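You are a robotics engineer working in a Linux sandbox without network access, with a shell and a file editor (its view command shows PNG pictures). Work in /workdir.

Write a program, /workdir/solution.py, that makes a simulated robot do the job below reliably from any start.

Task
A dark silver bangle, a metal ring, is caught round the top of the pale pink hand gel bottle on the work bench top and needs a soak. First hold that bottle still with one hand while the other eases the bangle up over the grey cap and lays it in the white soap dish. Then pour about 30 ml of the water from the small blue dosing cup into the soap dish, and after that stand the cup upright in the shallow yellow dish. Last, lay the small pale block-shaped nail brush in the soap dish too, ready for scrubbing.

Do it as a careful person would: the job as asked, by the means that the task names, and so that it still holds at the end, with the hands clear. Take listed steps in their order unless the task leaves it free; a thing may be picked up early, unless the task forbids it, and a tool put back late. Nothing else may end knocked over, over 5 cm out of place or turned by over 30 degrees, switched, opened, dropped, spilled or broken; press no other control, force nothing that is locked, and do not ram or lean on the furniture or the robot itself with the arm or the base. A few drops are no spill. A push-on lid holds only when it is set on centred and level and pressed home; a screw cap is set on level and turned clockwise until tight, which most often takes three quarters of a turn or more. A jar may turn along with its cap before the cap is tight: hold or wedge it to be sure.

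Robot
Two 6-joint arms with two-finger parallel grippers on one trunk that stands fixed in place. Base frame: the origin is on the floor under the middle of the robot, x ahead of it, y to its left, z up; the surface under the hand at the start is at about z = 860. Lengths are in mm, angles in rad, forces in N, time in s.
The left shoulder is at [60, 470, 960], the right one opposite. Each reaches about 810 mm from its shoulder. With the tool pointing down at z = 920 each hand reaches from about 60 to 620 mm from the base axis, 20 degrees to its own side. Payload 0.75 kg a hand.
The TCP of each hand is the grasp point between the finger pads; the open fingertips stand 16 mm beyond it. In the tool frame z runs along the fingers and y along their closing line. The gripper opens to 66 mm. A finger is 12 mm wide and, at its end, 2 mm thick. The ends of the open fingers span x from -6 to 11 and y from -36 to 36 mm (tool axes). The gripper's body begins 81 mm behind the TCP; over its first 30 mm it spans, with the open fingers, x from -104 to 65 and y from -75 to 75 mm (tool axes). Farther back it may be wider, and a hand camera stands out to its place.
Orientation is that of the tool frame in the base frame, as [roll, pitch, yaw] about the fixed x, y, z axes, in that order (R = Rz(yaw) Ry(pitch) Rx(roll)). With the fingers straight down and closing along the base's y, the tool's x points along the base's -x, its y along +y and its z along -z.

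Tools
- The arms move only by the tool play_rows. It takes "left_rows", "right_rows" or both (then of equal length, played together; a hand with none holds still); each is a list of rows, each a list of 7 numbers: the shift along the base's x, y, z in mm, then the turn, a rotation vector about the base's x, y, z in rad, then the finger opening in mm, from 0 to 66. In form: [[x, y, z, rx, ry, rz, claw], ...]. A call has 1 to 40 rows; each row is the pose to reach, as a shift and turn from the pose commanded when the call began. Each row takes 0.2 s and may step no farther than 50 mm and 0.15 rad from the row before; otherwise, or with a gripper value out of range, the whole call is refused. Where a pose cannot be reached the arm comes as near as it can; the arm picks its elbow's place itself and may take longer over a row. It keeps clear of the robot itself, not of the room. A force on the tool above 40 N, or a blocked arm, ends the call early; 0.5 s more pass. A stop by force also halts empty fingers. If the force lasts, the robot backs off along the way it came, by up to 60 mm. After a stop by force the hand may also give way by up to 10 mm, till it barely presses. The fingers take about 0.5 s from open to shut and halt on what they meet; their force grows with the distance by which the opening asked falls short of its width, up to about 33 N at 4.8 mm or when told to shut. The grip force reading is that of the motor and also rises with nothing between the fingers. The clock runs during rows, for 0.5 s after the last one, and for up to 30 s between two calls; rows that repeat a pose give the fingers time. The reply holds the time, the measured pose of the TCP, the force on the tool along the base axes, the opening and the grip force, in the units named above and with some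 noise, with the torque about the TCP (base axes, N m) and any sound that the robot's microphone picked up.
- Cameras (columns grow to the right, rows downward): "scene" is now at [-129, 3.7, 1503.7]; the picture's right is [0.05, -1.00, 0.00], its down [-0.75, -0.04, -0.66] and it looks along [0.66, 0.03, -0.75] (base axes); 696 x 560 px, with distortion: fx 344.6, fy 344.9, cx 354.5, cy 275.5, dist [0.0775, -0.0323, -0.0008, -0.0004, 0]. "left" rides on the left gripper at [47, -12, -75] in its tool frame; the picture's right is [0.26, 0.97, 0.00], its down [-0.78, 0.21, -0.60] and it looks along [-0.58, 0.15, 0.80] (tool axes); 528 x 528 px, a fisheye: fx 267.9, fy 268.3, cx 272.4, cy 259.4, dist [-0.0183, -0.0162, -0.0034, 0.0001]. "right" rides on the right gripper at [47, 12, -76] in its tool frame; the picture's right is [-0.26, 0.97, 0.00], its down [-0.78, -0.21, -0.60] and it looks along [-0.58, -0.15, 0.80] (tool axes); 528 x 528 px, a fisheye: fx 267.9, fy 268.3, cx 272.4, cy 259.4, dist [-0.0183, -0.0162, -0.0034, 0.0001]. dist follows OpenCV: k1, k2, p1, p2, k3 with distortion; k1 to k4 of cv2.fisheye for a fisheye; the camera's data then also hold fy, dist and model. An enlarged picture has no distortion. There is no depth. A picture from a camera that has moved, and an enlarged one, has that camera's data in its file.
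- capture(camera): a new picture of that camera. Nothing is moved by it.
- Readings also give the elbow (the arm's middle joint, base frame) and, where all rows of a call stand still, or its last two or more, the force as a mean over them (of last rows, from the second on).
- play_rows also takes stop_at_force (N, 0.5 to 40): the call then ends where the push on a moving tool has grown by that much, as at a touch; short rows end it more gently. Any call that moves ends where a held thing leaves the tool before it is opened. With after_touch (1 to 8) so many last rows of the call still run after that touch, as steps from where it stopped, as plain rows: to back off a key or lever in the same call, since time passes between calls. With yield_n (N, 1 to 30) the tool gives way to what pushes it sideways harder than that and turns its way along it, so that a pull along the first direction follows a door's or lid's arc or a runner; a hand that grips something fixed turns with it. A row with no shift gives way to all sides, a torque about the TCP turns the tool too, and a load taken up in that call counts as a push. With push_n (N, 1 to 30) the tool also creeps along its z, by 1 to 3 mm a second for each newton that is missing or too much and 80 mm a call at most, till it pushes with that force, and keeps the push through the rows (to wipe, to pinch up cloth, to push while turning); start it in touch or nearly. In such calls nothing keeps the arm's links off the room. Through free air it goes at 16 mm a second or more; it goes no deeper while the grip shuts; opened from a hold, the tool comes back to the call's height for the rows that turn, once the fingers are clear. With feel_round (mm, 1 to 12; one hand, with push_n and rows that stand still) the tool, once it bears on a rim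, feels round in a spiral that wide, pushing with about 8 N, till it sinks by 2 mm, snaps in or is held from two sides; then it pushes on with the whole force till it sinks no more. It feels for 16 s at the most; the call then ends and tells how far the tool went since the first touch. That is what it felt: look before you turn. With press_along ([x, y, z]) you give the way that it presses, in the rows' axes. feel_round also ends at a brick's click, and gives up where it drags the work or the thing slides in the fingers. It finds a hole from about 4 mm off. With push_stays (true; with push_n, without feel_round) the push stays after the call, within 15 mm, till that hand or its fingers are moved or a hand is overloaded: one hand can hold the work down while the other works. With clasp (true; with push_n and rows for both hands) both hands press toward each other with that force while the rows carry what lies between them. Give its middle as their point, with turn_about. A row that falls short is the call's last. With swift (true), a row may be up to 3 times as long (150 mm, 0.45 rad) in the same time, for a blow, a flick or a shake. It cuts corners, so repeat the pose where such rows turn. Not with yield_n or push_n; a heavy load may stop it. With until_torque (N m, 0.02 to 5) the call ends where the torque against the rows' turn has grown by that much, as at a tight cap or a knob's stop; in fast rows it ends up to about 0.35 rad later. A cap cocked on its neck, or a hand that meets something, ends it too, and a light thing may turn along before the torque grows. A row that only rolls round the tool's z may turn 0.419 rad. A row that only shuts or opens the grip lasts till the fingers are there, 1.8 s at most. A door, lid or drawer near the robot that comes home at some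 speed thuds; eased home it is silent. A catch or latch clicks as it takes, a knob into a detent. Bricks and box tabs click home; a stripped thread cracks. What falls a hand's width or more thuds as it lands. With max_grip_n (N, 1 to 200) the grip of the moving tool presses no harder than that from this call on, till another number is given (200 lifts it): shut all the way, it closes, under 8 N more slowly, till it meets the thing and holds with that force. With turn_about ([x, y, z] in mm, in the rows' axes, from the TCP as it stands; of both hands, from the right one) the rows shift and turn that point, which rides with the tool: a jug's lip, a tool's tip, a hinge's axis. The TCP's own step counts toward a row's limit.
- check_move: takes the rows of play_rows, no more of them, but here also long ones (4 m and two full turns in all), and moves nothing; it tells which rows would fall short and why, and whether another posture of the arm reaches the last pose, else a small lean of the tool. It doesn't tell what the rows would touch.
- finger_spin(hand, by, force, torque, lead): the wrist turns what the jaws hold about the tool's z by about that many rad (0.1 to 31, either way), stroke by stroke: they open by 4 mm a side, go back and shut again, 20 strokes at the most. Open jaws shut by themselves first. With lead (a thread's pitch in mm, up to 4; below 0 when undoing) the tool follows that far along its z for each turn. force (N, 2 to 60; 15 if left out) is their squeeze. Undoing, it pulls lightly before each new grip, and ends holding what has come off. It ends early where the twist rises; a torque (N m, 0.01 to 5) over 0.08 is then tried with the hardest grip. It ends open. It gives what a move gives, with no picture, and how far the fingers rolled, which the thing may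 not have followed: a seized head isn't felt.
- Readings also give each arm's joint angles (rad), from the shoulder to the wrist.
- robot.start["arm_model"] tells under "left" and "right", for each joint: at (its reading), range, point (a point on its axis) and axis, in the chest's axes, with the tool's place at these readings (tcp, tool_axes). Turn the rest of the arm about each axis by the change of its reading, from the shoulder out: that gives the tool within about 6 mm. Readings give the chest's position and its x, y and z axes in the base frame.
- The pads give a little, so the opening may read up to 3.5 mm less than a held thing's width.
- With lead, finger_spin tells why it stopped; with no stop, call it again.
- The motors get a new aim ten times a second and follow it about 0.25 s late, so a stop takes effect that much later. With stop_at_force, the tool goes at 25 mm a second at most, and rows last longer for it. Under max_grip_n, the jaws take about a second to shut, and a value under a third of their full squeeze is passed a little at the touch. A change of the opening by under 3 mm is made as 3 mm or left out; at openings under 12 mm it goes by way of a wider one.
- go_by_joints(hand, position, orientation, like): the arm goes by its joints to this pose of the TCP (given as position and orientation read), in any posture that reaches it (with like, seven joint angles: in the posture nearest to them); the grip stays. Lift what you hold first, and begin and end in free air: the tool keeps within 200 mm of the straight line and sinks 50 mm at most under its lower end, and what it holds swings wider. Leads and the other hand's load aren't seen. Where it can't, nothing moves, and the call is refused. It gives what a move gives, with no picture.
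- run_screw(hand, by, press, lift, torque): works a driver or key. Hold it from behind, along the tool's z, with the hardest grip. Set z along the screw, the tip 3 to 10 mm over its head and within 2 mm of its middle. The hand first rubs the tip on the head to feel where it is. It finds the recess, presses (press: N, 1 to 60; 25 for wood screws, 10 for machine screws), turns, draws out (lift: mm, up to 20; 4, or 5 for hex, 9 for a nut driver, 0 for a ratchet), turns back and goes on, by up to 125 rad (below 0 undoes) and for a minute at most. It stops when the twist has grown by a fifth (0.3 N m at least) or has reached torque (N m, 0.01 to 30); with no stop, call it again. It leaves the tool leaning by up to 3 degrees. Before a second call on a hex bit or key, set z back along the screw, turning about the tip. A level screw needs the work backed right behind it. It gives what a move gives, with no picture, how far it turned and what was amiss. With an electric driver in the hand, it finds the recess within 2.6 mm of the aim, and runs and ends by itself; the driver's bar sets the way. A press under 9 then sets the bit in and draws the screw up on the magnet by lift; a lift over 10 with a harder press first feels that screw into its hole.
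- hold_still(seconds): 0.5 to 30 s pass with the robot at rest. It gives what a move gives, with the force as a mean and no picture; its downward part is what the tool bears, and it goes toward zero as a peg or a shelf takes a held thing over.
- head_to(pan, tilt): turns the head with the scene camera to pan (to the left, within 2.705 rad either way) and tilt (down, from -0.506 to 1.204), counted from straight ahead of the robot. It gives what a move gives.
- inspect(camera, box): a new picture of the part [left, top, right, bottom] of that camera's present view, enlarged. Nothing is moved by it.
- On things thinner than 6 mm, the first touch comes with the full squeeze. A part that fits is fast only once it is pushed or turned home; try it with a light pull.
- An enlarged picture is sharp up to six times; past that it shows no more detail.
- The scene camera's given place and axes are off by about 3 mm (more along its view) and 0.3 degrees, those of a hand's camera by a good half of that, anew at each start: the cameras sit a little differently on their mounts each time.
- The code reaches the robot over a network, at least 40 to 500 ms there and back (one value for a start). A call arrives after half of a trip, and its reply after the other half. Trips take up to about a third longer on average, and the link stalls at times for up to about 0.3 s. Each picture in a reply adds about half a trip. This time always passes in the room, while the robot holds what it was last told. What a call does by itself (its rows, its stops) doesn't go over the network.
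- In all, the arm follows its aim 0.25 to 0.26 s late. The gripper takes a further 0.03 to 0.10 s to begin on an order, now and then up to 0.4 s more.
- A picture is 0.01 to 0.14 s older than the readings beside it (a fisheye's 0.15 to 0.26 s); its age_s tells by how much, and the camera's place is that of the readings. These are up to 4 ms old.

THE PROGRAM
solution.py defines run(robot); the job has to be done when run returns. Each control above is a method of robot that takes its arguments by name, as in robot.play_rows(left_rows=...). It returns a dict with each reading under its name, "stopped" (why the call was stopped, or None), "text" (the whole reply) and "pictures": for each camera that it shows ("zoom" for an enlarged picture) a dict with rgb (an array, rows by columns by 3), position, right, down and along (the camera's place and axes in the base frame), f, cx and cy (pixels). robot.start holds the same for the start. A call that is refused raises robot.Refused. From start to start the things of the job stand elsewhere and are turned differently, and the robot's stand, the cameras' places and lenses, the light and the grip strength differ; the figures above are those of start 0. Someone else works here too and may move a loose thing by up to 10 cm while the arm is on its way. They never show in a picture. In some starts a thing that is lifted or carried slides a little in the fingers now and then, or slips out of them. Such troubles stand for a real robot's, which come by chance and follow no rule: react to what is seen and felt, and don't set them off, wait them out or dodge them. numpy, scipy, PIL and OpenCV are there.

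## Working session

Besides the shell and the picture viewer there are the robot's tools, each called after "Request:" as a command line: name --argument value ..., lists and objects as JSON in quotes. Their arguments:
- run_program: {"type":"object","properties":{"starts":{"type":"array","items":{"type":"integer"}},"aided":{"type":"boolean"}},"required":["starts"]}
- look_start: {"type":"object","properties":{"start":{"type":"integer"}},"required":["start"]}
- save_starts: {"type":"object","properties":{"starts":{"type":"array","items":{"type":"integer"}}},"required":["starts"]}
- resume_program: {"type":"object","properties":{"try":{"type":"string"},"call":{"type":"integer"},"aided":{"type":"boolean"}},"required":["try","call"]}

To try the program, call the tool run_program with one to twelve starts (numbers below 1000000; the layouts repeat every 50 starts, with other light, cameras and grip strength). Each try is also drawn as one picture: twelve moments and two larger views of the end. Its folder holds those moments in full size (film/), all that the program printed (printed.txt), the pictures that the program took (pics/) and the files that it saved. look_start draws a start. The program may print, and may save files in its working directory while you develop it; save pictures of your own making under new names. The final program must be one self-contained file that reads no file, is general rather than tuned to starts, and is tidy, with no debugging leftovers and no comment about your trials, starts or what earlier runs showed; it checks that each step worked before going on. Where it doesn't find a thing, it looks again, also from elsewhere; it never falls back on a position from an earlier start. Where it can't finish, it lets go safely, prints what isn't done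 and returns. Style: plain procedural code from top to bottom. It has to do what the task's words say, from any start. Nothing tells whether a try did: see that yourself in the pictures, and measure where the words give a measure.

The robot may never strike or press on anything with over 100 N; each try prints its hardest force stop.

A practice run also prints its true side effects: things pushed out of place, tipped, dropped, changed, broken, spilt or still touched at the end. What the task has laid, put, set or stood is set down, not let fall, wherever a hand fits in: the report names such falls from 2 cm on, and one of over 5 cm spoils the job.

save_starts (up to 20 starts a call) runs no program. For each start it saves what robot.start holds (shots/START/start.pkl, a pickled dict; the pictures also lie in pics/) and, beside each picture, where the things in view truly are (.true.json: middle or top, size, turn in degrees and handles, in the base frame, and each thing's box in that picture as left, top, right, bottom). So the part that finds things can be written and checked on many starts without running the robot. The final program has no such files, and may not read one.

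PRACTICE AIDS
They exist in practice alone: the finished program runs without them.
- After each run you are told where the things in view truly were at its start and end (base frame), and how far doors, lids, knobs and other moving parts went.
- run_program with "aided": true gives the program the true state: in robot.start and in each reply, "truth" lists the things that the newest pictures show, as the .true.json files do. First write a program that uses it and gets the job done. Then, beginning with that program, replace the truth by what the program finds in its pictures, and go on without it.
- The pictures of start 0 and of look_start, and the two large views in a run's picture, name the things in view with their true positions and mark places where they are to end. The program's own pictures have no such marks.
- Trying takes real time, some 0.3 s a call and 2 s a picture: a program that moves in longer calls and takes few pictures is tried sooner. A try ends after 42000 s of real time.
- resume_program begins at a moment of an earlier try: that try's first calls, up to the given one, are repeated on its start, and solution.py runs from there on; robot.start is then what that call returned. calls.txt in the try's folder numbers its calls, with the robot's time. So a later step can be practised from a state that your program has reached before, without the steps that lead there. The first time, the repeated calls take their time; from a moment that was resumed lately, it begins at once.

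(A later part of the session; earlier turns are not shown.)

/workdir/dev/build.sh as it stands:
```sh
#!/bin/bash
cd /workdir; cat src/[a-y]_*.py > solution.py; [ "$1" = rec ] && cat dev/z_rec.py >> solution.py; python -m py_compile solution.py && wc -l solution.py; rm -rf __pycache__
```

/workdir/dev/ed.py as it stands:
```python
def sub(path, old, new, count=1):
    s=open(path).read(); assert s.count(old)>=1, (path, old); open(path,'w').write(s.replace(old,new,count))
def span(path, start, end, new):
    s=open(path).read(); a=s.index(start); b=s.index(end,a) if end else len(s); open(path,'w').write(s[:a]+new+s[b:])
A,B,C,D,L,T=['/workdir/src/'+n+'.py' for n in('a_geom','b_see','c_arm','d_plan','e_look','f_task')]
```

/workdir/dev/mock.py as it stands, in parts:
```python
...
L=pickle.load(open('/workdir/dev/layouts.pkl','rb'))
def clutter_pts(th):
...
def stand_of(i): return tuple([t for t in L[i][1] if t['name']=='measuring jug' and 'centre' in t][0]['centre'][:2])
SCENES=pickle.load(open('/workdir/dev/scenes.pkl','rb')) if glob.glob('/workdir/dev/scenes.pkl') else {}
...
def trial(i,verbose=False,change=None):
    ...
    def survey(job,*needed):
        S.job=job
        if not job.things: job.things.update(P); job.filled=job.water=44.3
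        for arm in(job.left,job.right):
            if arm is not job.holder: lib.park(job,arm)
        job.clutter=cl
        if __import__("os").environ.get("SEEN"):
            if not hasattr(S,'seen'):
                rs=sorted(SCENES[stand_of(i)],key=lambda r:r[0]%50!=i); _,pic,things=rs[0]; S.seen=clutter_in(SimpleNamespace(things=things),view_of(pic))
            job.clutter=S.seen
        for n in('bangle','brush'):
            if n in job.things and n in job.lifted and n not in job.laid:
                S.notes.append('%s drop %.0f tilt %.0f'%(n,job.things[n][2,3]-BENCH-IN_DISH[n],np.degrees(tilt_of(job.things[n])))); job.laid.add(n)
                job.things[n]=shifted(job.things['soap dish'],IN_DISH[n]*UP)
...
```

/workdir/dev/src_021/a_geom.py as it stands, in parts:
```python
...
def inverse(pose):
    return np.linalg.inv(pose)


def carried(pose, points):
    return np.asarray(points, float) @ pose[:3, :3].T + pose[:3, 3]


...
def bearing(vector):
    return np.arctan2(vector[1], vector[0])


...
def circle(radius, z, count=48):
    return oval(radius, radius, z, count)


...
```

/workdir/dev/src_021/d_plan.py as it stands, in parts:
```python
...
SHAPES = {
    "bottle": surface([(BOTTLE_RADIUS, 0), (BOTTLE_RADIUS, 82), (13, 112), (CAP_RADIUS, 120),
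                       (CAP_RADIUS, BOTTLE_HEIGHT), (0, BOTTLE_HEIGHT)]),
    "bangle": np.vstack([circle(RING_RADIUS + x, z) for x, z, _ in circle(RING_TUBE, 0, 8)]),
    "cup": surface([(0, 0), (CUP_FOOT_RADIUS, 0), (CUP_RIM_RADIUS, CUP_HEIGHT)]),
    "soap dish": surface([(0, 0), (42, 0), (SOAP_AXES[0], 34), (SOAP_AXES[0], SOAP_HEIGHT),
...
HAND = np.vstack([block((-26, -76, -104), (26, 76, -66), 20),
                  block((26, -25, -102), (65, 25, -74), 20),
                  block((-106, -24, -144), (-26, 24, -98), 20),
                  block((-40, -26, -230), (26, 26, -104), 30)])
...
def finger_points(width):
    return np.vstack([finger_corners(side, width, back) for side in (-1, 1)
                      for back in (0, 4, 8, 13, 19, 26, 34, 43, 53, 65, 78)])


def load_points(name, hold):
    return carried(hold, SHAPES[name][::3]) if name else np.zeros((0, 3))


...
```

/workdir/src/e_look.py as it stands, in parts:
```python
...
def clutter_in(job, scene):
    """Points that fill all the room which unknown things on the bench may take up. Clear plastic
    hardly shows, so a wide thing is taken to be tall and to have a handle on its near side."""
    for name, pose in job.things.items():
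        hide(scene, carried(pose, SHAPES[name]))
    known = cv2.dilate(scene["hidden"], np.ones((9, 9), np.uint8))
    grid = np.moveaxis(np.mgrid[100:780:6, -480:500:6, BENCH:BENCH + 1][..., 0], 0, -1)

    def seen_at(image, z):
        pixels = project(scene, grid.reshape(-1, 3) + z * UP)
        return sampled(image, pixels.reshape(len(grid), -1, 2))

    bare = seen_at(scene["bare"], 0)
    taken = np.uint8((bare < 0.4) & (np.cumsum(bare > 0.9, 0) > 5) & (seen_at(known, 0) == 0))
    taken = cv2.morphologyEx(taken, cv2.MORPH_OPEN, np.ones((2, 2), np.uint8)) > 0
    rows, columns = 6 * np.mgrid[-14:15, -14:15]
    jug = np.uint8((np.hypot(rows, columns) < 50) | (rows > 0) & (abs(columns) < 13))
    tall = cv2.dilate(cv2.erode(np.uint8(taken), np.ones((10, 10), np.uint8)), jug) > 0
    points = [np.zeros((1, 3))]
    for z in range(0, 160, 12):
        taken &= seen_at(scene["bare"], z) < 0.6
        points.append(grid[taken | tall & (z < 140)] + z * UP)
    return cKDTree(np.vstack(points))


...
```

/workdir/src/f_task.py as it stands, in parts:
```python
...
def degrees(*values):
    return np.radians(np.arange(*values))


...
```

```bash
cd /workdir; export OMP_NUM_THREADS=1 OPENBLAS_NUM_THREADS=1
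cat > /tmp/p6.py <<'E'
import sys; sys.path.insert(0,'/workdir/dev')
import os; os.environ['SEEN']='1'; os.environ['POUR']='1'
import mock, lib
from lib import *
print({i:tuple(map(int,mock.stand_of(i))) for i in range(50)}, list(mock.SCENES))
orig=lib.pouring
import PIL.Image
ims=[]
def pouring(job,arm,keep):
    poses=orig(job,arm,keep); S.poses=poses; S.job=job; S.hold=arm.hold; S.w=arm.width; return poses
S=SimpleNamespace()
lib.pouring=pouring
for i in (6,23):
    mock.trial(i)
    true=mock.clutter_pts(mock.L[i][1]); tt=cKDTree(true)
    im=np.full((900,900,3),255,np.uint8)
    def px(p): return (int(450-1.5*p[1]),int(900-1.5*(p[0]-150)))
    seen=S.job.clutter.data
    for p in seen[np.argsort(seen[:,2])]: 
        g=int(230-(p[2]-860)); cv2.circle(im,px(p),4,(g,g,g),-1)
    for p in true: cv2.circle(im,px(p),1,(0,0,255),-1)
    for p in carried(S.job.things['soap dish'],SHAPES['soap dish']): cv2.circle(im,px(p),1,(255,100,0),-1)
    for k,pose in enumerate(S.poses):
        pts=carried(pose,np.vstack([HAND,finger_points(S.w),load_points('cup',S.hold)])); d,j=tt.query(pts); m=d.argmin()
        print(i,k,'true',d[m].round(1),'at',pts[m].round(0),'tool',carried(inverse(pose),pts[m]).round(0),'seen',S.job.clutter.query(pts)[0].min().round(1), 'az',np.degrees(bearing(pose[:,2])).round(0))
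        if k in(0,4):
            for p in pts: cv2.circle(im,px(p),1,(0,160,0) if k==4 else (200,0,200),-1)
    ims.append(im)
cv2.imwrite('/workdir/view/a.png',np.hstack(ims))
E
python /tmp/p6.py
```

```text
{0: (600, 100), 1: (650, 100), 2: (600, 50), 3: (650, 100), 4: (600, 50), 5: (600, 100), 6: (600, 50), 7: (600, 100), 8: (650, 150), 9: (600, 50), 10: (650, 150), 11: (550, 100), 12: (600, 100), 13: (650, 50), 14: (650, 100), 15: (600, 50), 16: (650, 100), 17: (600, 100), 18: (650, 100), 19: (650, 50), 20: (600, 150), 21: (650, 100), 22: (600, 150), 23: (600, 50), 24: (650, 150), 25: (550, 100), 26: (650, 150), 27: (550, 150), 28: (600, 150), 29: (600, 150), 30: (550, 50), 31: (600, 150), 32: (550, 100), 33: (600, 100), 34: (550, 100), 35: (600, 50), 36: (550, 150), 37: (600, 50), 38: (650, 100), 39: (650, 100), 40: (650, 50), 41: (600, 100), 42: (600, 150), 43: (550, 100), 44: (550, 150), 45: (600, 150), 46: (550, 50), 47: (650, 150), 48: (550, 150), 49: (550, 100)} [(np.float64(600.0), np.float64(150.0)), (np.float64(550.0), np.float64(150.0)), (np.float64(650.0), np.float64(150.0)), (np.float64(600.0), np.float64(100.0)), (np.float64(550.0), np.float64(100.0)), (np.float64(600.0), np.float64(50.0)), (np.float64(650.0), np.float64(100.0)), (np.float64(650.0), np.float64(50.0))]
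6 0 true 2.9 at [518.  30. 981.] tool [ 26.  76. -66.] seen 22.9 az -41.0
6 1 true 10.4 at [534.  21. 998.] tool [ 26.  76. -66.] seen 21.8 az -41.0
6 2 true 15.5 at [502.  26. 969.] tool [ 65.  25. -74.] seen 37.9 az -41.0
6 3 true 13.1 at [513.  16. 986.] tool [ 65.  25. -74.] seen 36.5 az -41.0
6 4 true 23.2 at [502.  10. 976.] tool [ 65.  -8. -74.] seen 47.4 az -41.0
23 0 true 5.8 at [522.  26. 981.] tool [ 26.  76. -66.] seen 18.8 az -41.0
23 1 true 13.5 at [538.  18. 998.] tool [ 26.  76. -66.] seen 22.6 az -41.0
23 2 true 12.1 at [506.  22. 970.] tool [ 65.  25. -74.] seen 32.9 az -41.0
23 3 true 15.7 at [517.  12. 986.] tool [ 65.  25. -74.] seen 32.1 az -41.0
23 4 true 23.4 at [506.   7. 976.] tool [ 65.  -8. -74.] seen 43.3 az -41.0
```

View /workdir/view/a.png

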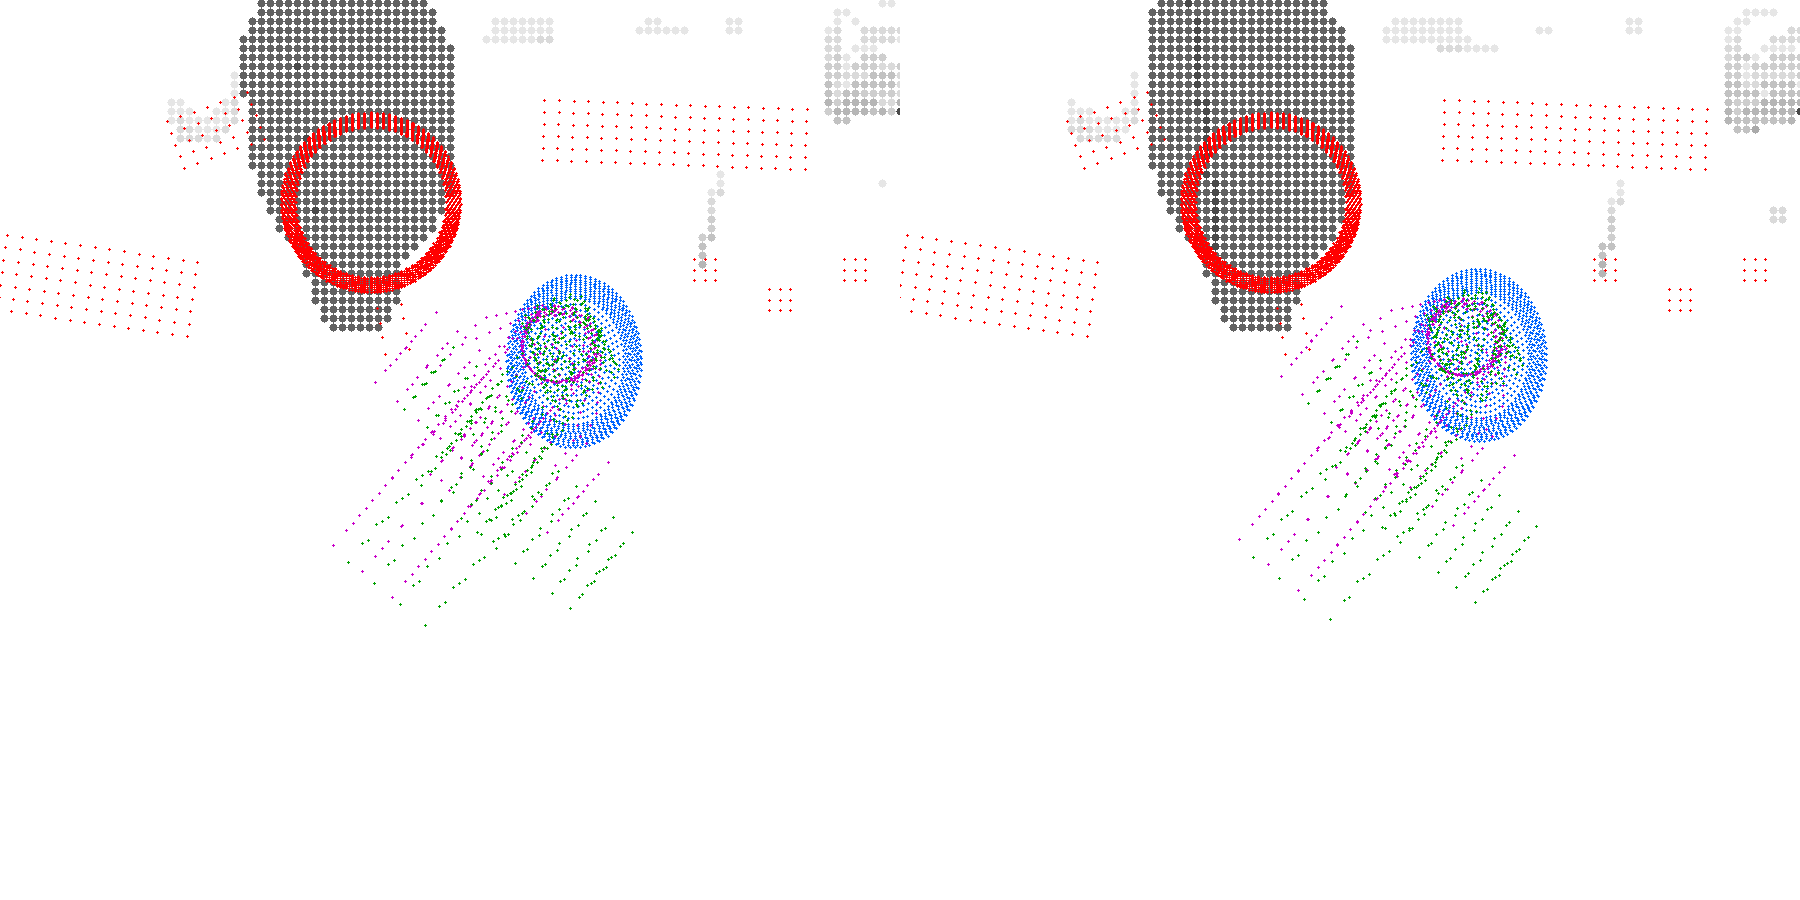

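```bash
cd /workdir; export OMP_NUM_THREADS=1 OPENBLAS_NUM_THREADS=1
python - <<'E'
import sys; sys.path.insert(0,'dev')
from ed import *
sub(L,"""    rows, columns = 6 * np.mgrid[-14:15, -14:15]
    jug = np.uint8((np.hypot(rows, columns) < 50) | (rows > 0) & (abs(columns) < 13))""","""    rows, columns = 6 * np.mgrid[-15:16, -15:16]
    jug = np.uint8((np.hypot(rows, columns) < 50) | (rows > 0) & (abs(columns) < 31))""")
sub('/workdir/dev/mock.py',"if __import__(\"os\").environ.get(\"SEEN\"):","if __import__(\"os\").environ.get(\"SEEN\") and stand_of(i) in SCENES:")
E
python /tmp/p6.py | tail -10; POUR=1 SEEN=1 timeout 500 python dev/mock.py 6 23 $(seq 27 49) 2>&1 | cut -c1-170
```

```text
6 0 true 30.8 at [488.  22. 991.] tool [  9.  76. -66.] seen 33.8 az -21.0
6 1 true 25.7 at [496.  24. 994.] tool [ 26.  76. -66.] seen 31.1 az -21.0
6 2 true 32.6 at [ 508.   12. 1012.] tool [ 26.  76. -66.] seen 32.2 az -21.0
6 3 true 42.8 at [477.  12. 980.] tool [ 65.  25. -74.] seen 52.5 az -21.0
6 4 true 45.5 at [485.  -2. 997.] tool [ 65.  25. -74.] seen 51.6 az -21.0
23 0 true 28.1 at [492.  19. 991.] tool [  9.  76. -66.] seen 29.6 az -21.0
23 1 true 23.3 at [499.  21. 994.] tool [ 26.  76. -66.] seen 27.1 az -21.0
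23 2 true 32.1 at [ 511.   10. 1012.] tool [ 26.  76. -66.] seen 28.5 az -21.0
23 3 true 40.7 at [480.   9. 980.] tool [ 65.  25. -74.] seen 48.0 az -21.0
23 4 true 45.1 at [489.  -4. 997.] tool [ 65.  25. -74.] seen 46.8 az -21.0
6 t 183 pour c5.3 dip -0 roll 85 across 0.64 rim 9 
      -cost -14 soak_bangle/lay_in_soap_dish/plan
23 t 184 pour c6.1 dip 0 roll 85 across 0.61 rim 9 
      -cost -15 soak_bangle/lay_in_soap_dish/plan
27 t 180 pour c1.7 dip 8 roll 101 across 0.55 rim 8
28 t 180 pour c1.1 dip 8 roll 95 across 0.26 rim 9 
      clutter 15 pour_water/pour/approach
29 t 189 pour c0.2 dip 8 roll 101 across 0.17 rim 10 
      clutter 18 pour_water/take_cup/reach
30 t 184 pour c0.1 dip 8 roll -95 across 0.11 rim 10
31 t 191 pour c0.1 dip 8 roll -101 across 0.02 rim 11
32 t 185 pour c0.4 dip 8 roll 95 across 0.20 rim 10
33 t 183 pour c0.2 dip 8 roll -101 across 0.24 rim 9
34 t 181 pour c0.1 dip 8 roll -101 across 0.14 rim 10
35 t 189 pour c0.2 dip 8 roll -95 across 0.20 rim 10
36 t 192 pour c0.5 dip 8 roll -101 across 0.06 rim 11
37 t 179 pour c0.6 dip 4 roll 87 across 0.17 rim 10 
      -cost -12 soak_bangle/lay_in_soap_dish/plan
38 t 182 pour c0.1 dip 8 roll -101 across 0.14 rim 10
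39 t 182 pour c0.1 dip 8 roll -95 across 0.10 rim 10
40 t 182 pour c0.1 dip 8 roll -95 across 0.19 rim 10 
      body 9 lay_brush/take_brush/reach/approach
41 t 193 pour c0.1 dip 8 roll -95 across 0.19 rim 10
42 t 189 pour c0.1 dip 8 roll -95 across 0.13 rim 10
43 t 179 pour c1.1 dip 8 roll 101 across 0.14 rim 10
44 t 186 pour c0.1 dip 8 roll 101 across 0.09 rim 11
45 t 188 pour c0.1 dip 8 roll -101 across 0.05 rim 10
46 t 184 pour c0.4 dip 8 roll -95 across 0.33 rim 9
47 t 180 pour c0.1 dip 8 roll -101 across 0.13 rim 9
48 t 183 pour c0.6 dip 8 roll -101 across 0.08 rim 10 
      -reach -594 soak_bangle/survey/park/travel 
      clutter 8 lay_brush/lay_in_soap_dish
49 t 179 pour c1.3 dip 8 roll 101 across 0.52 rim 8
```

```bash
cd /workdir; export OMP_NUM_THREADS=1 OPENBLAS_NUM_THREADS=1
cat > /tmp/p48.py <<'E'
import sys; sys.path.insert(0,'/workdir/dev')
import os; os.environ['SEEN']='1'; os.environ['POUR']='1'
import mock, lib
from lib import *
orig=lib.move
S=SimpleNamespace(p=[])
def move(arm,goal,*a):
    import traceback
    st=[f.name for f in traceback.extract_stack()]
    if 'lay_brush' in st and 'lay_in_soap_dish' in st: S.p.append((arm.side,st[-2],goal,arm.width))
    return orig(arm,goal,*a)
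lib.move=move
for i in (48,):
    mock.trial(i)
    true=mock.clutter_pts(mock.L[i][1]); tt=cKDTree(true)
    for side,f,pose,w in S.p:
        pts=carried(pose,np.vstack([HAND,finger_points(w)])); d,j=tt.query(pts); m=d.argmin()
        print(side,f,'true',d[m].round(1),'at',pts[m].round(0),true[j[m]].round(0),'tool',carried(inverse(pose),pts[m]).round(0),'az',np.degrees(bearing(pose[:,2])).round(0))
    print([(t['name'],t.get('centre'),t.get('size')) for t in mock.L[i][1] if 'centre' in t and np.hypot(t['centre'][0]-480,t['centre'][1]-0)<200])
E
python /tmp/p48.py
```

```text
left rise true 225.0 at [ 306.   68. 1126.] [467. 127. 980.] tool [-26.  76. -66.] az 33.0
left travel true 93.8 at [ 408.   91. 1044.] [467. 127. 980.] tool [ 9. 14. 16.] az -49.0
left approach true 19.2 at [461. 122. 999.] [478. 129. 992.] tool [  9.  76. -66.] az -4.0
left lay_in_soap_dish true 7.7 at [461. 122. 980.] [467. 127. 980.] tool [  9.  76. -85.] az -4.0
left release true 25.9 at [ 461.  122. 1011.] [478. 129. 992.] tool [  9.  76. -66.] az 26.0
[('hand gel bottle', [390.0, -100.0, 926.0], [58.0, 58.0, 133.0]), ('silver bangle', [390.0, -100.0, 955.0], [73.0, 75.0, 14.0]), ('soap dish', [395.0, 84.0, 883.0], [116.0, 90.0, 47.0]), ('hand gel bottle cap', [390.0, -100.0, 988.0], [31.0, 31.0, 16.0]), ('hand gel bottle', [390.0, -100.0, 926.0], [58.0, 58.0, 133.0]), ('silver bangle', [390.0, -100.0, 955.0], [73.0, 75.0, 14.0]), ('soap dish', [395.0, 84.0, 883.0], [116.0, 90.0, 47.0]), ('hand gel bottle cap', [390.0, -100.0, 988.0], [31.0, 31.0, 16.0]), ('hand gel bottle', [390.0, -100.0, 926.0], [58.0, 58.0, 133.0]), ('silver bangle', [390.0, -100.0, 955.0], [73.0, 75.0, 14.0]), ('soap dish', [395.0, 84.0, 883.0], [116.0, 90.0, 47.0]), ('hand gel bottle cap', [390.0, -100.0, 988.0], [31.0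, 31.0, 16.0]), ('measuring jug', [np.float64(550.0), np.float64(150.0), np.float64(932.0)], [173.0, 120.0, 145.0]), ('rechargeable battery', [np.float64(520.0), np.float64(-70.0), np.float64(885.0)], [14.0, 14.0, 50.0]), ('rechargeable battery', [np.float64(520.0), np.float64(-170.0), np.float64(885.0)], [14.0, 14.0, 50.0]), ('rechargeable battery', [np.float64(500.0), np.float64(-120.0), np.float64(885.0)], [14.0, 14.0, 50.0]), ('comb', [np.float64(610.0), np.float64(-50.0), np.float64(862.0)], [175.0, 40.0, 4.0])]
```

```bash
cd /workdir; cat dev/z_rec.py; cat dev/lib.py; cat dev/z_inject.py dev/inject.py; ls runs | tail -30; cat runs/020_start333/log.txt | cut -c1-150 | head -90
```

```text
# ======================= development recorder (not part of the final program)
import sys, pickle, time, traceback
REC = SimpleNamespace(lines=[], fits=[], t=0.0, calls=0, truth=[], job=None, quiet=None)
np.set_printoptions(suppress=True, linewidth=200, precision=1)
def _phase():
    f = sys._getframe(); n = []
    while f and f.f_code.co_name != 'managed': n.append(f.f_code.co_name); f = f.f_back
    return '/'.join(x for x in n[::-1] if not x.startswith(('_', '<')) and x not in ('approach', 'reach', 'play', 'move'))
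def _note(*a): REC.lines.append('%5.1f #%d ' % (REC.t, REC.calls) + ' '.join(map(str, a)))
def _wrap():
    g = globals(); o = {k: g[k] for k in ('fit', 'look', 'move', 'set_claw', 'water_seen', 'check_load', 'cheapest', 'handiest', 'run', 'survey', 'seen_in_soap_dish')}
    def _keep(view, things, spread, search, m, s, tail=''):
        pic = {k: v for k, v in view.items() if k in ('position', 'right', 'down', 'along', 'f', 'fy', 'cx', 'cy', 'dist', 'model', 'pose')}
        REC.fits.append(dict(pic=pic, rgb=view['rgb'], read=getattr(REC, 'read', None), hidden=view['hidden'].copy(), things=list(things), spread=spread, search=search, motion=m, match=s, phase=_phase() + tail, t=REC.t))
    def _fit(view, things, spread, search=0):
        m, s = o['fit'](view, things, spread, search); c = centre_of(*things[0])
        if REC.quiet is not None: REC.quiet.append(s); return m, s
        _note('FIT', len(REC.fits), _phase(), things[0][0], 'match %.2f' % s, 'd', carried(m, c) - c, 'rot', np.degrees(turn_of(m)), 'search %d' % search)
        _keep(view, things, spread, search, m, s)
        return m, s
    def _look(job, arm, name):
        REC.read = arm.read
        o['look'](job, arm, name); e = influence(arm.side, arm.read) @ arm.error; _note('   err', arm.side[0], e[:3], np.degrees(e[3:]), 'joints', np.degrees(arm.error[:6]), 'cart', arm.error[6:9])
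    def _move(arm, goal, speed=30.0, rest=1):
        o['move'](arm, goal, speed, rest); t = tool_of(arm)
        _note('move', _phase(), arm.side[0], 'to', goal[:3, 3] - BENCH * UP, 'miss(tool)', carried(inverse(goal), t[:3, 3]), '%.1fdeg' % np.degrees(np.linalg.norm(step_between(goal, t)[3:])), 'w %.1f' % arm.width, 'F', REC.force)
    def _set_claw(arm, opening, force=None):
        o['set_claw'](arm, opening, force); _note('CLAW', _phase(), arm.side[0], '%.1f' % opening, force, '-> %.1f' % arm.width, 'grip', REC.grip)
    def _water_seen(view, cup):
        w = o['water_seen'](view, cup); _note('WATER %.1f' % w, 'tilt %.1f' % np.degrees(tilt_of(cup))); return w
    def _cheapest(job, arm, options, width, touched=(), limit=COST_LIMIT):
        c, poses = best_of(job, arm.side, room_for(job, arm, touched), options, end_points(arm, width)); p = poses[-1]
        _note('plan', _phase(), arm.side[0], 'cost %.1f az %.0f lean %.0f reach %.0f' % (c, np.degrees(bearing(p[:, 2])), np.degrees(np.arccos(-p[2, 2])), max(np.linalg.norm(wrist_of(arm.side, q)) for q in poses)))
        if c > limit: raise Setback("no free way")
        return poses
    def _handiest(job, name, grasps):
        r = o['handiest'](job, name, grasps); p = r[2]
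        _note('plan', _phase(), r[0].side[0], 'width %.0f az %.0f lean %.0f' % (r[4], np.degrees(bearing(p[:, 2])), np.degrees(np.arccos(-p[2, 2])))); return r
    def _check_load(arm, view):
        h = arm.hold; REC.quiet = []; hid = view['hidden'].copy()
        try: o['check_load'](arm, view)
        finally: q, REC.quiet = REC.quiet, None
        c = centre_of(arm.load, arm.hold)
        _note('HOLD', len(REC.fits), _phase(), arm.load, 'matches', '%.2f>%.2f' % (q[0], max(q[1:])), 'kept' if h is arm.hold else 'd %s rot %s' % (c - centre_of(arm.load, h), np.degrees(turn_of(arm.hold @ inverse(h)))), 'w %.1f' % arm.width)
        _keep({**view, 'pose': arm.eye, 'hidden': hid}, [(arm.load, h)], None, 0, arm.hold @ inverse(h), max(q), '/check_load')
    def _survey(job, *needed):
        REC.job = job; s = o['survey'](job, *needed)
        _note('THINGS', {n: (p[:3, 3] - BENCH * UP).round().astype(int).tolist() for n, p in job.things.items()})
        if not job.holder: REC.clutter = job.clutter.data.astype(np.int16)
        return s
    def _seen_in_soap_dish(job, scene, name):
        p = o['seen_in_soap_dish'](job, scene, name); _note('INDISH', name, p is not None); return p
    class _Robot:
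        def __init__(self, robot): self.robot, self.start, self.Refused = robot, robot.start, robot.Refused
        def __getattr__(self, name):
            def _call(**k):
                r = getattr(self.robot, name)(**k); REC.calls += 1; REC.t = r.get('time', REC.t)
                for h in ('left', 'right'):
                    if h + '_rows' in k: REC.force, REC.grip = np.array(r[h + '_contact_force']), r[h + '_grip_force']
                if r.get('stopped'): _note('STOPPED', r['stopped'])
                for line in r.get('text', '').splitlines():
                    if any(w in line.lower() for w in ('sound', 'heard', 'thud', 'click', 'short')): _note('TEXT', line[:200])
                if r.get('truth'): REC.truth.append((REC.t, REC.calls, r['truth']))
                return r
            return _call
    def _print(*a): _note('PRINT', *a); __import__('builtins').print('%.0f' % REC.t, *a)
    def _run(robot):
        try: o['run'](_Robot(robot))
        except Exception: _print(traceback.format_exc())
        finally:
            open('log.txt', 'w').write('\n'.join(REC.lines) + '\n')
            for f in REC.fits: f['rgb'] = cv2.imencode('.png', f['rgb'], [cv2.IMWRITE_PNG_COMPRESSION, 1])[1]; f['hidden'] = cv2.imencode('.png', f['hidden'])[1]
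            pickle.dump(dict(fits=REC.fits, truth=REC.truth, clutter=getattr(REC, 'clutter', None)), open('rec.pkl', 'wb'))
    g.update(_ROBOT=_Robot, fit=_fit, look=_look, move=_move, set_claw=_set_claw, water_seen=_water_seen, cheapest=_cheapest, handiest=_handiest, check_load=_check_load, run=_run, survey=_survey, print=_print, seen_in_soap_dish=_seen_in_soap_dish)
_wrap()
import glob, pickle, json, sys, time
for f in sorted(glob.glob('/workdir/src/[a-y]_*.py')): exec(compile(open(f).read(),f,'exec'),globals())
np.set_printoptions(suppress=True,linewidth=200,precision=2)
NAMES={'bottle':'hand gel bottle','cup':'dosing cup','soap dish':'soap dish','yellow dish':'coin dish','brush':'nail brush','bangle':'silver bangle'}
def truth_poses(things):
    T={t['name']:t for t in things if 'centre' in t}; o={}
    for n,m in NAMES.items():
        if m in T:
            c=T[m]['centre']; o[n]=pose_of([c[0],c[1],c[2]+0.5 if n=='bangle' else T[m]['foot_top_z'][0]],turned(np.radians(T[m]['yaw'])*UP))
    return o
def shot(i):
    s=pickle.load(open(f'/workdir/shots/{i}/start.pkl','rb'))
    th=[t for c in('scene','left','right') for t in json.load(open(f'/workdir/shots/{i}/pics/000_{c}.true.json'))['things']]
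    return s,truth_poses(th),th
def overlay(view,things,scale=1,crop=None):
    im=view['rgb'][:,:,::-1].copy(); im[view['hidden']>0]=im[view['hidden']>0]//2+np.uint8([0,40,0])
    im=cv2.resize(im,None,fx=scale,fy=scale,interpolation=cv2.INTER_CUBIC)
    for n,pose in things:
        for P,T,c in outline(n,carried(inverse(pose),view['pose'][:3,3])):
            for u,v in (project(view,carried(pose,P)) if len(P) else []):
                if abs(u)<5000 and abs(v)<5000: cv2.circle(im,(int(((u+.5)*scale-.5)*16),int(((v+.5)*scale-.5)*16)),18,(0,0,255) if c else (0,200,0),-1,cv2.LINE_AA,4)
    return im
def tile(ims,cols,W,out='/workdir/view/a.png'):
    ims=[cv2.resize(i,(W,int(i.shape[0]*W/i.shape[1])),interpolation=cv2.INTER_AREA) for i in ims]; H=max(i.shape[0] for i in ims)
    ims=[np.pad(i,((0,H-i.shape[0]),(0,0),(0,0))) for i in ims]
    while len(ims)%cols: ims.append(0*ims[0])
    cv2.imwrite(out,np.vstack([np.hstack(ims[r:r+cols]) for r in range(0,len(ims),cols)]))
def pz(r): return list(r['pictures'].values())[0]
COL=[(200,0,0),(0,0,220),(0,150,0),(150,0,150),(0,150,200),(90,90,90)]
def plot(series,title='',W=800,H=190,xs=None,dots=True):
    im=np.full((H,W,3),255,np.uint8); a=np.concatenate([np.ravel(s) for s in series]); lo,hi=np.nanmin(a),np.nanmax(a); hi+=1e-9
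    X=[np.arange(len(s)) for s in series] if xs is None else xs; x0,x1=min(np.min(x) for x in X),max(np.max(x) for x in X)+1e-9
    st=10**np.floor(np.log10((hi-lo)/2)); st*=1 if (hi-lo)/st<7 else 2 if (hi-lo)/st<14 else 5
    Y=lambda v:H-12-(v-lo)/(hi-lo)*(H-24)
    for g in np.arange(np.ceil(lo/st),hi/st)*st:
        cv2.line(im,(40,int(Y(g))),(W,int(Y(g))),(220,220,220)); cv2.putText(im,'%g'%round(g,4),(0,int(Y(g))+4),0,.35,(0,0,0))
    for k,(s,x) in enumerate(zip(series,X)):
        P=np.stack([40+(np.array(x)-x0)/(x1-x0)*(W-45),Y(np.array(s))],1); P=P[np.isfinite(P).all(1)].astype(np.int32)
        cv2.polylines(im,[P],False,COL[k%6],1,cv2.LINE_AA)
        if dots:
            for p in P: cv2.circle(im,tuple(map(int,p)),2,COL[k%6],-1)
    cv2.putText(im,title+'  x %g..%g'%(round(x0,2),round(x1,2)),(45,12),0,.45,(0,0,0)); return im
def read_pose(r,h): return pose_of(r[h+'_position'],Rotation.from_euler('xyz',r[h+'_orientation']).as_matrix())


# ======================= development fault harness (not part of the final program)
_DISHES = __DISHES__
_PLAN = __PLAN__
def _inject():
    g = globals(); o = {k: g[k] for k in ('move', 'run', 'seen_from_head', 'look')}; S = SimpleNamespace(kind=None, done=False)
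    def _drop(arm):
        S.done = True; _note('INJECT drop', arm.load, 'at', tool_of(arm)[:3, 3] - BENCH * UP)
        for w in (arm.width + 18, arm.width + 18, 0): arm.robot.play_rows(**{arm.side + '_rows': [[0, 0, 0, 0, 0, 0, float(min(w, 66))]]})
        play(arm, [np.zeros(6)])
    def _move(arm, goal, speed=30.0, rest=1):
        if S.kind[0] == 'drop' and not S.done and arm.load == S.kind[1] and _phase().endswith(S.kind[2]):
            o['move'](arm, between(tool_of(arm), goal, S.kind[3]), speed, 0); _drop(arm)
        o['move'](arm, goal, speed, rest)
    def _seen_from_head(job, scene, name):
        if S.kind[0] == 'blind' and name in S.kind[1] and name not in job.lifted: return None
        return o['seen_from_head'](job, scene, name)
    def _look(job, arm, name):
        if S.kind[0] == 'stuck' and arm.load == S.kind[1]: raise Setback('injected')
        o['look'](job, arm, name)
    def _run(robot):
        c = [t['centre'] for t in robot.start['truth'] if t['name'] == 'soap dish' and 'centre' in t][0]
        S.kind = _PLAN[min(_PLAN, key=lambda i: np.hypot(*np.subtract(_DISHES[i], c[:2])))]; print('INJECT', S.kind); o['run'](robot)
    g.update(move=_move, run=_run, seen_from_head=_seen_from_head, look=_look)
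_inject()
# usage: inject.py "{layout: kind}"  -> solution.py with recorder and fault harness
import sys,os,pickle
plan=eval(sys.argv[1]); L=pickle.load(open('/workdir/dev/layouts.pkl','rb'))
os.system('/workdir/dev/build.sh rec')
open('/workdir/solution.py','a').write(open('/workdir/dev/z_inject.py').read().replace('__PLAN__',repr(plan)).replace('__DISHES__',repr({i:[float(v) for v in L[i][0]['soap dish'][:2,3]] for i in plan})))
015_start266
016_start259
017_start257
018_start260
019_start266
020_start302
020_start305
020_start311
020_start316
020_start318
020_start322
020_start325
020_start329
020_start333
020_start334
020_start342
020_start347
021_start400
021_start402
021_start405
021_start407
021_start409
021_start410
021_start411
021_start412
021_start420
021_start426
021_start427
021_start429
022_start333
  5.3 #2 move soak_bangle/survey/park/travel l to [300. 480. 290.] miss(tool) [ 1.   1.6 -3.4] 1.1deg w 66.0 F [ -8.9  -2.4 -10.1]
  8.9 #3 move soak_bangle/survey/park/travel r to [ 300. -480.  290.] miss(tool) [-0.6 -1.6 -3.5] 1.1deg w 66.0 F [ -9.5   2.6 -11.9]
  8.9 #5 FIT 0 soak_bangle/survey/find/seen_from_head/placed bottle match 0.70 d [3.7 2.2 0. ] rot [-0.  0. -0.] search 27
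  8.9 #6 FIT 1 soak_bangle/survey/find/seen_from_head/placed soap dish match 0.58 d [-1.   0.5  0. ] rot [ 0.  -0.   2.7] search 27
  8.9 #7 FIT 2 soak_bangle/survey/find/seen_on_bottle bangle match 0.59 d [-0.2  0.   0.2] rot [ 0.1  0.3 -0. ] search 0
  8.9 #8 FIT 3 soak_bangle/survey/find/seen_from_head/placed cup match 0.74 d [ 1.4 -1.   0. ] rot [ 0. -0. -0.] search 27
  8.9 #9 FIT 4 soak_bangle/survey/find/seen_from_head/placed yellow dish match 0.68 d [3.7 0.7 0. ] rot [ 0.   0.  -1.3] search 27
  8.9 #10 FIT 5 soak_bangle/survey/find/seen_from_head/placed brush match 0.84 d [-0.9 -1.2  0. ] rot [-0.  -0.   2.5] search 27
  8.9 #10 THINGS {'bottle': [440, -150, 0], 'soap dish': [439, 21, 0], 'bangle': [440, -150, 96], 'cup': [355, 185, 0], 'yellow dish': [332, 61, 0], '
  8.9 #10 plan soak_bangle/hold_bottle r cost 1.1 az 70 lean 68 reach 350
  8.9 #10 plan soak_bangle/hold_bottle/lookout r cost 0.6 az 70 lean 68 reach 428
 22.9 #11 move soak_bangle/hold_bottle/travel r to [ 415.9 -215.2  200. ] miss(tool) [5.6 0.1 4.2] 1.2deg w 66.0 F [-12.7  -6.7  -2.8]
 22.9 #12 FIT 6 soak_bangle/hold_bottle/look bottle match 0.76 d [-3.3 -2.4 -3.4] rot [-0.6  3.5 -0.1] search 45
 22.9 #12    err r [0.2 1.6 2.2] [ 0.2 -2.   1.1] joints [-0.2 -0.1 -0.  -0.1 -0.7  1.7] cart [-1.3 -0.1  0.7]
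 30.7 #13 move soak_bangle/hold_bottle r to [ 415.9 -215.2   83.1] miss(tool) [-1.7  3.1 -1. ] 0.7deg w 66.0 F [1.7 2.2 7. ]
 30.7 #14 FIT 7 soak_bangle/hold_bottle/look bottle match 0.63 d [1.7 6.  0.5] rot [ 1.3  1.2 -0. ] search 28
 30.7 #14    err r [-2.1 -5.  -0.6] [-1.2 -2.7  0. ] joints [-0.1 -0.   0.  -0.6 -1.1  2.6] cart [-4.8 -3.8  1.1]
 35.6 #15 move soak_bangle/hold_bottle r to [ 424.9 -190.3   72.4] miss(tool) [ 0.9 -0.9 -1.5] 0.2deg w 66.0 F [-10.9  -6.6   3.1]
 35.6 #16 FIT 8 soak_bangle/hold_bottle/look bottle match 0.61 d [-0.4  0.2  0.4] rot [ 1.1  0.3 -0. ] search 18
 35.6 #16    err r [-1.8 -5.2 -0.9] [-1.5 -2.8  0.1] joints [-0.1 -0.   0.  -0.6 -1.2  2.8] cart [-4.5 -3.9  1. ]
 39.5 #17 move soak_bangle/hold_bottle r to [ 439.7 -149.8   55. ] miss(tool) [ 2.1 -0.6 -0.1] 0.5deg w 66.0 F [-11.1  -7.6   3.6]
 41.3 #18 CLAW soak_bangle/hold_bottle/grip r 0.0 15 -> 53.6 grip 15.6
 41.3 #18 plan soak_bangle/ease_off_bottle l cost 0.1 az -69 lean 54 reach 557
 41.3 #18 plan soak_bangle/ease_off_bottle/lookout l cost 0.3 az -69 lean 54 reach 522
 45.3 #19 move soak_bangle/ease_off_bottle/travel l to [349.5 209.8 246.7] miss(tool) [ 2.8 -1.7  3.4] 1.0deg w 24.2 F [-3.5  5.8 -2.1]
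 49.4 #20 move soak_bangle/ease_off_bottle/travel l to [399.9 -62.  200. ] miss(tool) [ 0.9 -8.9  7.7] 2.0deg w 24.2 F [-13.9  15.4  -5. ]
 49.4 #20 move soak_bangle/ease_off_bottle/travel l to [399.9 -62.  200. ] miss(tool) [ 0.9 -8.9  7.7] 2.0deg w 24.2 F [-13.9  15.4  -5. ]
 49.4 #21 FIT 9 soak_bangle/ease_off_bottle/look front of bangle match 0.70 d [-0.1 -2.2 -4.5] rot [-0.3 -2.4 -0. ] search 45
 49.4 #21    err l [1.3 2.1 4.6] [-0.4  1.5  0.9] joints [-0.2 -0.1 -0.   0.7  0.1  0.9] cart [0.2 1.2 3.5]
 55.8 #22 move soak_bangle/ease_off_bottle l to [411.9 -89.5 122.2] miss(tool) [ 0.1  0.4 -1. ] 0.2deg w 24.2 F [-8.1 11.2  2. ]
 55.8 #23 FIT 10 soak_bangle/ease_off_bottle/look front of bangle match 0.69 d [-1.6 -2.9  0.5] rot [-1.1 -0.4 -0. ] search 20
 55.8 #23    err l [3.5 4.6 4. ] [-0.6  1.8  1. ] joints [-0.5 -0.   0.   1.6  0.1  0.3] cart [0.6 3.1 2.9]
 60.0 #24 move soak_bangle/ease_off_bottle l to [ 419.9 -109.8  106.3] miss(tool) [-0.8 -2.3  1.1] 0.8deg w 24.2 F [-12.5  19.9  -1.5]
 60.0 #25 FIT 11 soak_bangle/ease_off_bottle/look front of bangle match 0.71 d [ 0.2 -1.   0.1] rot [-1.2 -0.1  0. ] search 18
 60.0 #25    err l [3.4 5.4 3.7] [-0.4  1.8  0.9] joints [-0.5 -0.   0.   1.7  0.2  0.1] cart [0.5 3.6 3.1]
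 63.2 #26 move soak_bangle/ease_off_bottle l to [ 422.3 -115.8  101.6] miss(tool) [0.9 1.1 0.3] 0.3deg w 23.9 F [-16.2  21.8  -0.4]
 64.5 #27 CLAW soak_bangle/ease_off_bottle/take/grip l 0.0 25 -> 9.3 grip 21.7
 67.7 #28 move soak_bangle/ease_off_bottle l to [ 421.8 -114.4  157.6] miss(tool) [-0.1 -0.1  1.6] 0.1deg w 9.3 F [-2.5  4.3 -9. ]
 67.7 #28 plan soak_bangle/lay_in_soap_dish/rise l cost 0.4 az -68 lean 54 reach 555
 69.6 #29 move soak_bangle/lay_in_soap_dish/rise l to [400.9 -94.4 200. ] miss(tool) [ 0.4 -0.6  0.6] 0.7deg w 9.3 F [ 11.3 -15.1  -0.7]
 69.6 #29 plan soak_bangle/lay_in_soap_dish/plan l cost 6.0 az -80 lean 24 reach 531
 69.6 #29 plan soak_bangle/lay_in_soap_dish/lookout l cost 0.2 az -80 lean 24 reach 550
 72.6 #30 move soak_bangle/lay_in_soap_dish/travel l to [421.6  70.6 200. ] miss(tool) [ 0.2  4.5 -7.8] 1.6deg w 9.3 F [ 2.4 -3.2 -5.9]
 72.6 #31 HOLD 12 soak_bangle/lay_in_soap_dish/look bangle matches 0.32>0.60 d [3.1 0.8 0.4] rot [ 4.   5.2 -0.7] w 9.3
 72.6 #31 FIT 13 soak_bangle/lay_in_soap_dish/look soap dish match 0.92 d [0.1 8.8 5.3] rot [ 4.6  1.5 -2. ] search 26
 72.6 #31    err l [-1.7 -0.2  0.5] [-2.1  1.3  0.8] joints [-0.5 -0.   0.   2.3 -0.7  0.2] cart [-1.4  3.6 -2.3]
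 77.2 #32 move soak_bangle/lay_in_soap_dish l to [432.   42.5 101.2] miss(tool) [-1.2 -4.   2.4] 0.8deg w 9.3 F [ 2.5 -1.4  4.5]
 77.2 #33 HOLD 14 soak_bangle/lay_in_soap_dish/look bangle matches 0.43>0.74 d [-1.8  0.2  1.2] rot [ 0.8 -5.6  0.9] w 9.3
 77.2 #33 FIT 15 soak_bangle/lay_in_soap_dish/look soap dish match 0.81 d [-0.4 -0.5 -2.7] rot [-0.6  1.8 -1.5] search 20
 77.2 #33    err l [-1.2  0.1  2.1] [-1.9  1.1  1.8] joints [-0.5 -0.   0.   2.3 -0.6  0.4] cart [-1.8  3.1 -0.2]
 77.2 #33 plan soak_bangle/lay_in_soap_dish/plan l cost 5.7 az -80 lean 24 reach 528
 81.8 #34 move soak_bangle/lay_in_soap_dish l to [430.3  47.8  52.8] miss(tool) [-0.1  0.7 -1. ] 0.5deg w 9.3 F [ 2.6 -4.2  6.7]
 83.7 #35 CLAW soak_bangle/lay_in_soap_dish/release l 13.8 None -> 14.3 grip 0.0
 85.1 #36 CLAW soak_bangle/lay_in_soap_dish/release l 18.3 None -> 18.3 grip 0.1
 86.9 #37 move soak_bangle/lay_in_soap_dish/release l to [426.5  67.8  98.9] miss(tool) [-1.5 -0.1  2. ] 1.0deg w 18.3 F [-1.4  1.3 -8.9]
 88.0 #38 CLAW soak_bangle/let_go_of_bottle/release r 66.0 None -> 66.0 grip 0.1
 89.8 #39 move soak_bangle/let_go_of_bottle/release r to [ 424.6 -197.1   72.9] miss(tool) [-1.1  1.2 -0.3] 0.2deg w 66.0 F [13.1  6.2 -7.9]
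 89.8 #39 plan soak_bangle/survey/park/rise l cost 0.1 az -81 lean 24 reach 556
 91.7 #40 move soak_bangle/survey/park/rise l to [425.1  66.8 200. ] miss(tool) [ 4.1  4.  -1.6] 1.0deg w 18.3 F [-17.5  15.7 -10.6]
 95.7 #41 move soak_bangle/survey/park/travel l to [364.8 272.3 246.5] miss(tool) [-3.1  1.1 -9.3] 1.8deg w 18.3 F [11.3 -9.2  6.6]
100.0 #42 move soak_bangle/survey/park/travel l to [300. 480. 290.] miss(tool) [ 0.8  1.6 -4.3] 0.7deg w 18.3 F [ -5.   -0.6 -10.5]
100.0 #42 move soak_bangle/survey/park/travel l to [300. 480. 290.] miss(tool) [ 0.8  1.6 -4.3] 0.7deg w 18.3 F [ -5.   -0.6 -10.5]
100.0 #42 plan soak_bangle/survey/park/rise r cost 0.0 az 70 lean 68 reach 362
102.0 #43 move soak_bangle/survey/park/rise r to [ 423.6 -196.6  200. ] miss(tool) [ 1.  -2.   0.6] 0.2deg w 66.0 F [ 0.5  1.9 -9.2]
106.7 #44 move soak_bangle/survey/park/travel r to [ 300. -480.  290.] miss(tool) [-0.8  1.  -8.3] 1.1deg w 66.0 F [-10.    1.5 -13.3]
106.7 #45 FIT 16 soak_bangle/survey/unmoved bottle match 0.67 d [-5.2  2.9 -0. ] rot [-0.  0. -0.] search 0
106.7 #46 FIT 17 soak_bangle/survey/find/seen_from_head/placed soap dish match 0.62 d [-0.1 -0.4  0. ] rot [ 0. -0. -2.] search 27
106.7 #47 FIT 18 soak_bangle/survey/find/seen_on_bottle bangle match 0.10 d [-0.1  0.  -0.2] rot [-0.6 -0.5 -0. ] search 0
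106.7 #47 FIT 19 soak_bangle/survey/find/seen_on_bottle bangle match 0.13 d [-0.1  0.2 -0.1] rot [ 2.7 -1.2 -0. ] search 0
106.7 #47 FIT 20 soak_bangle/survey/find/seen_on_bottle bangle match 0.11 d [-0.   0.2  0. ] rot [-1.   1.6  0. ] search 0
106.7 #47 FIT 21 soak_bangle/survey/find/seen_on_bottle bangle match 0.09 d [-0.1  0.  -0.1] rot [ 0.4 -0.5  0. ] search 0
106.7 #47 FIT 22 soak_bangle/survey/find/seen_on_bottle bangle match 0.12 d [-0.2  0.2 -0.2] rot [ 1.6 -0.9  0. ] search 0
106.7 #47 FIT 23 soak_bangle/survey/find/seen_on_bottle bangle match 0.14 d [-0.1  0.1 -0.1] rot [0.  0.9 0. ] search 0
106.7 #47 FIT 24 soak_bangle/survey/find/seen_on_bottle bangle match 0.12 d [-0.2  0.5 -0.3] rot [ 0.4  0.7 -0. ] search 0
106.7 #47 FIT 25 soak_bangle/survey/find/seen_on_bottle bangle match 0.11 d [-0.2  0.  -0.2] rot [1.4 0.5 0. ] search 0
106.7 #47 FIT 26 soak_bangle/survey/find/seen_on_bottle bangle match 0.14 d [0.2 0.3 0.1] rot [ 1.7 -0.1 -0. ] search 0
106.7 #48 INDISH bangle True
106.7 #48 FIT 27 soak_bangle/survey/unmoved cup match 0.78 d [ 0.2  0.4 -0. ] rot [-0.  0. -0.] search 0
106.7 #48 FIT 28 soak_bangle/survey/unmoved yellow dish match 0.92 d [0.3 1.  0. ] rot [ 0.  -0.  -0.1] search 0
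106.7 #48 FIT 29 soak_bangle/survey/unmoved brush match 0.95 d [0.7 0.7 0. ] rot [-0.  -0.  -0.3] search 0
106.7 #48 THINGS {'bottle': [440, -150, 0], 'soap dish': [439, 20, 0], 'cup': [355, 185, 0], 'yellow dish': [332, 61, 0], 'brush': [299, -73, 0], 'ban
106.7 #49 FIT 30 pour_water/survey/unmoved bottle match 0.69 d [-5.1  2.9 -0. ] rot [-0.  0. -0.] search 0
106.7 #50 FIT 31 pour_water/survey/find/seen_from_head/placed soap dish match 0.62 d [-0. -0.  0.] rot [ 0. -0. -0.] search 27
106.7 #51 FIT 32 pour_water/survey/find/seen_from_head/placed cup match 0.74 d [-0. -0.  0.] rot [ 0. -0. -0.] search 27
106.7 #51 FIT 33 pour_water/survey/unmoved yellow dish match 0.92 d [0.3 1.  0. ] rot [ 0.  -0.  -0.1] search 0
106.7 #51 FIT 34 pour_water/survey/unmoved brush match 0.95 d [0.6 0.7 0. ] rot [-0.  -0.  -0.1] search 0
106.7 #51 THINGS {'bottle': [440, -150, 0], 'soap dish': [439, 20, 0], 'cup': [355, 185, 0], 'yellow dish': [332, 61, 0], 'brush': [299, -73, 0], 'ban
106.7 #52 FIT 35 pour_water/measure_standing_water cup match 0.74 d [-0.  0.  0.] rot [ 0. -0. -0.] search 0
106.7 #52 WATER 44.2 tilt 0.0
106.7 #52 plan pour_water/take_cup l cost 0.1 az -64 lean 51 reach 277
```

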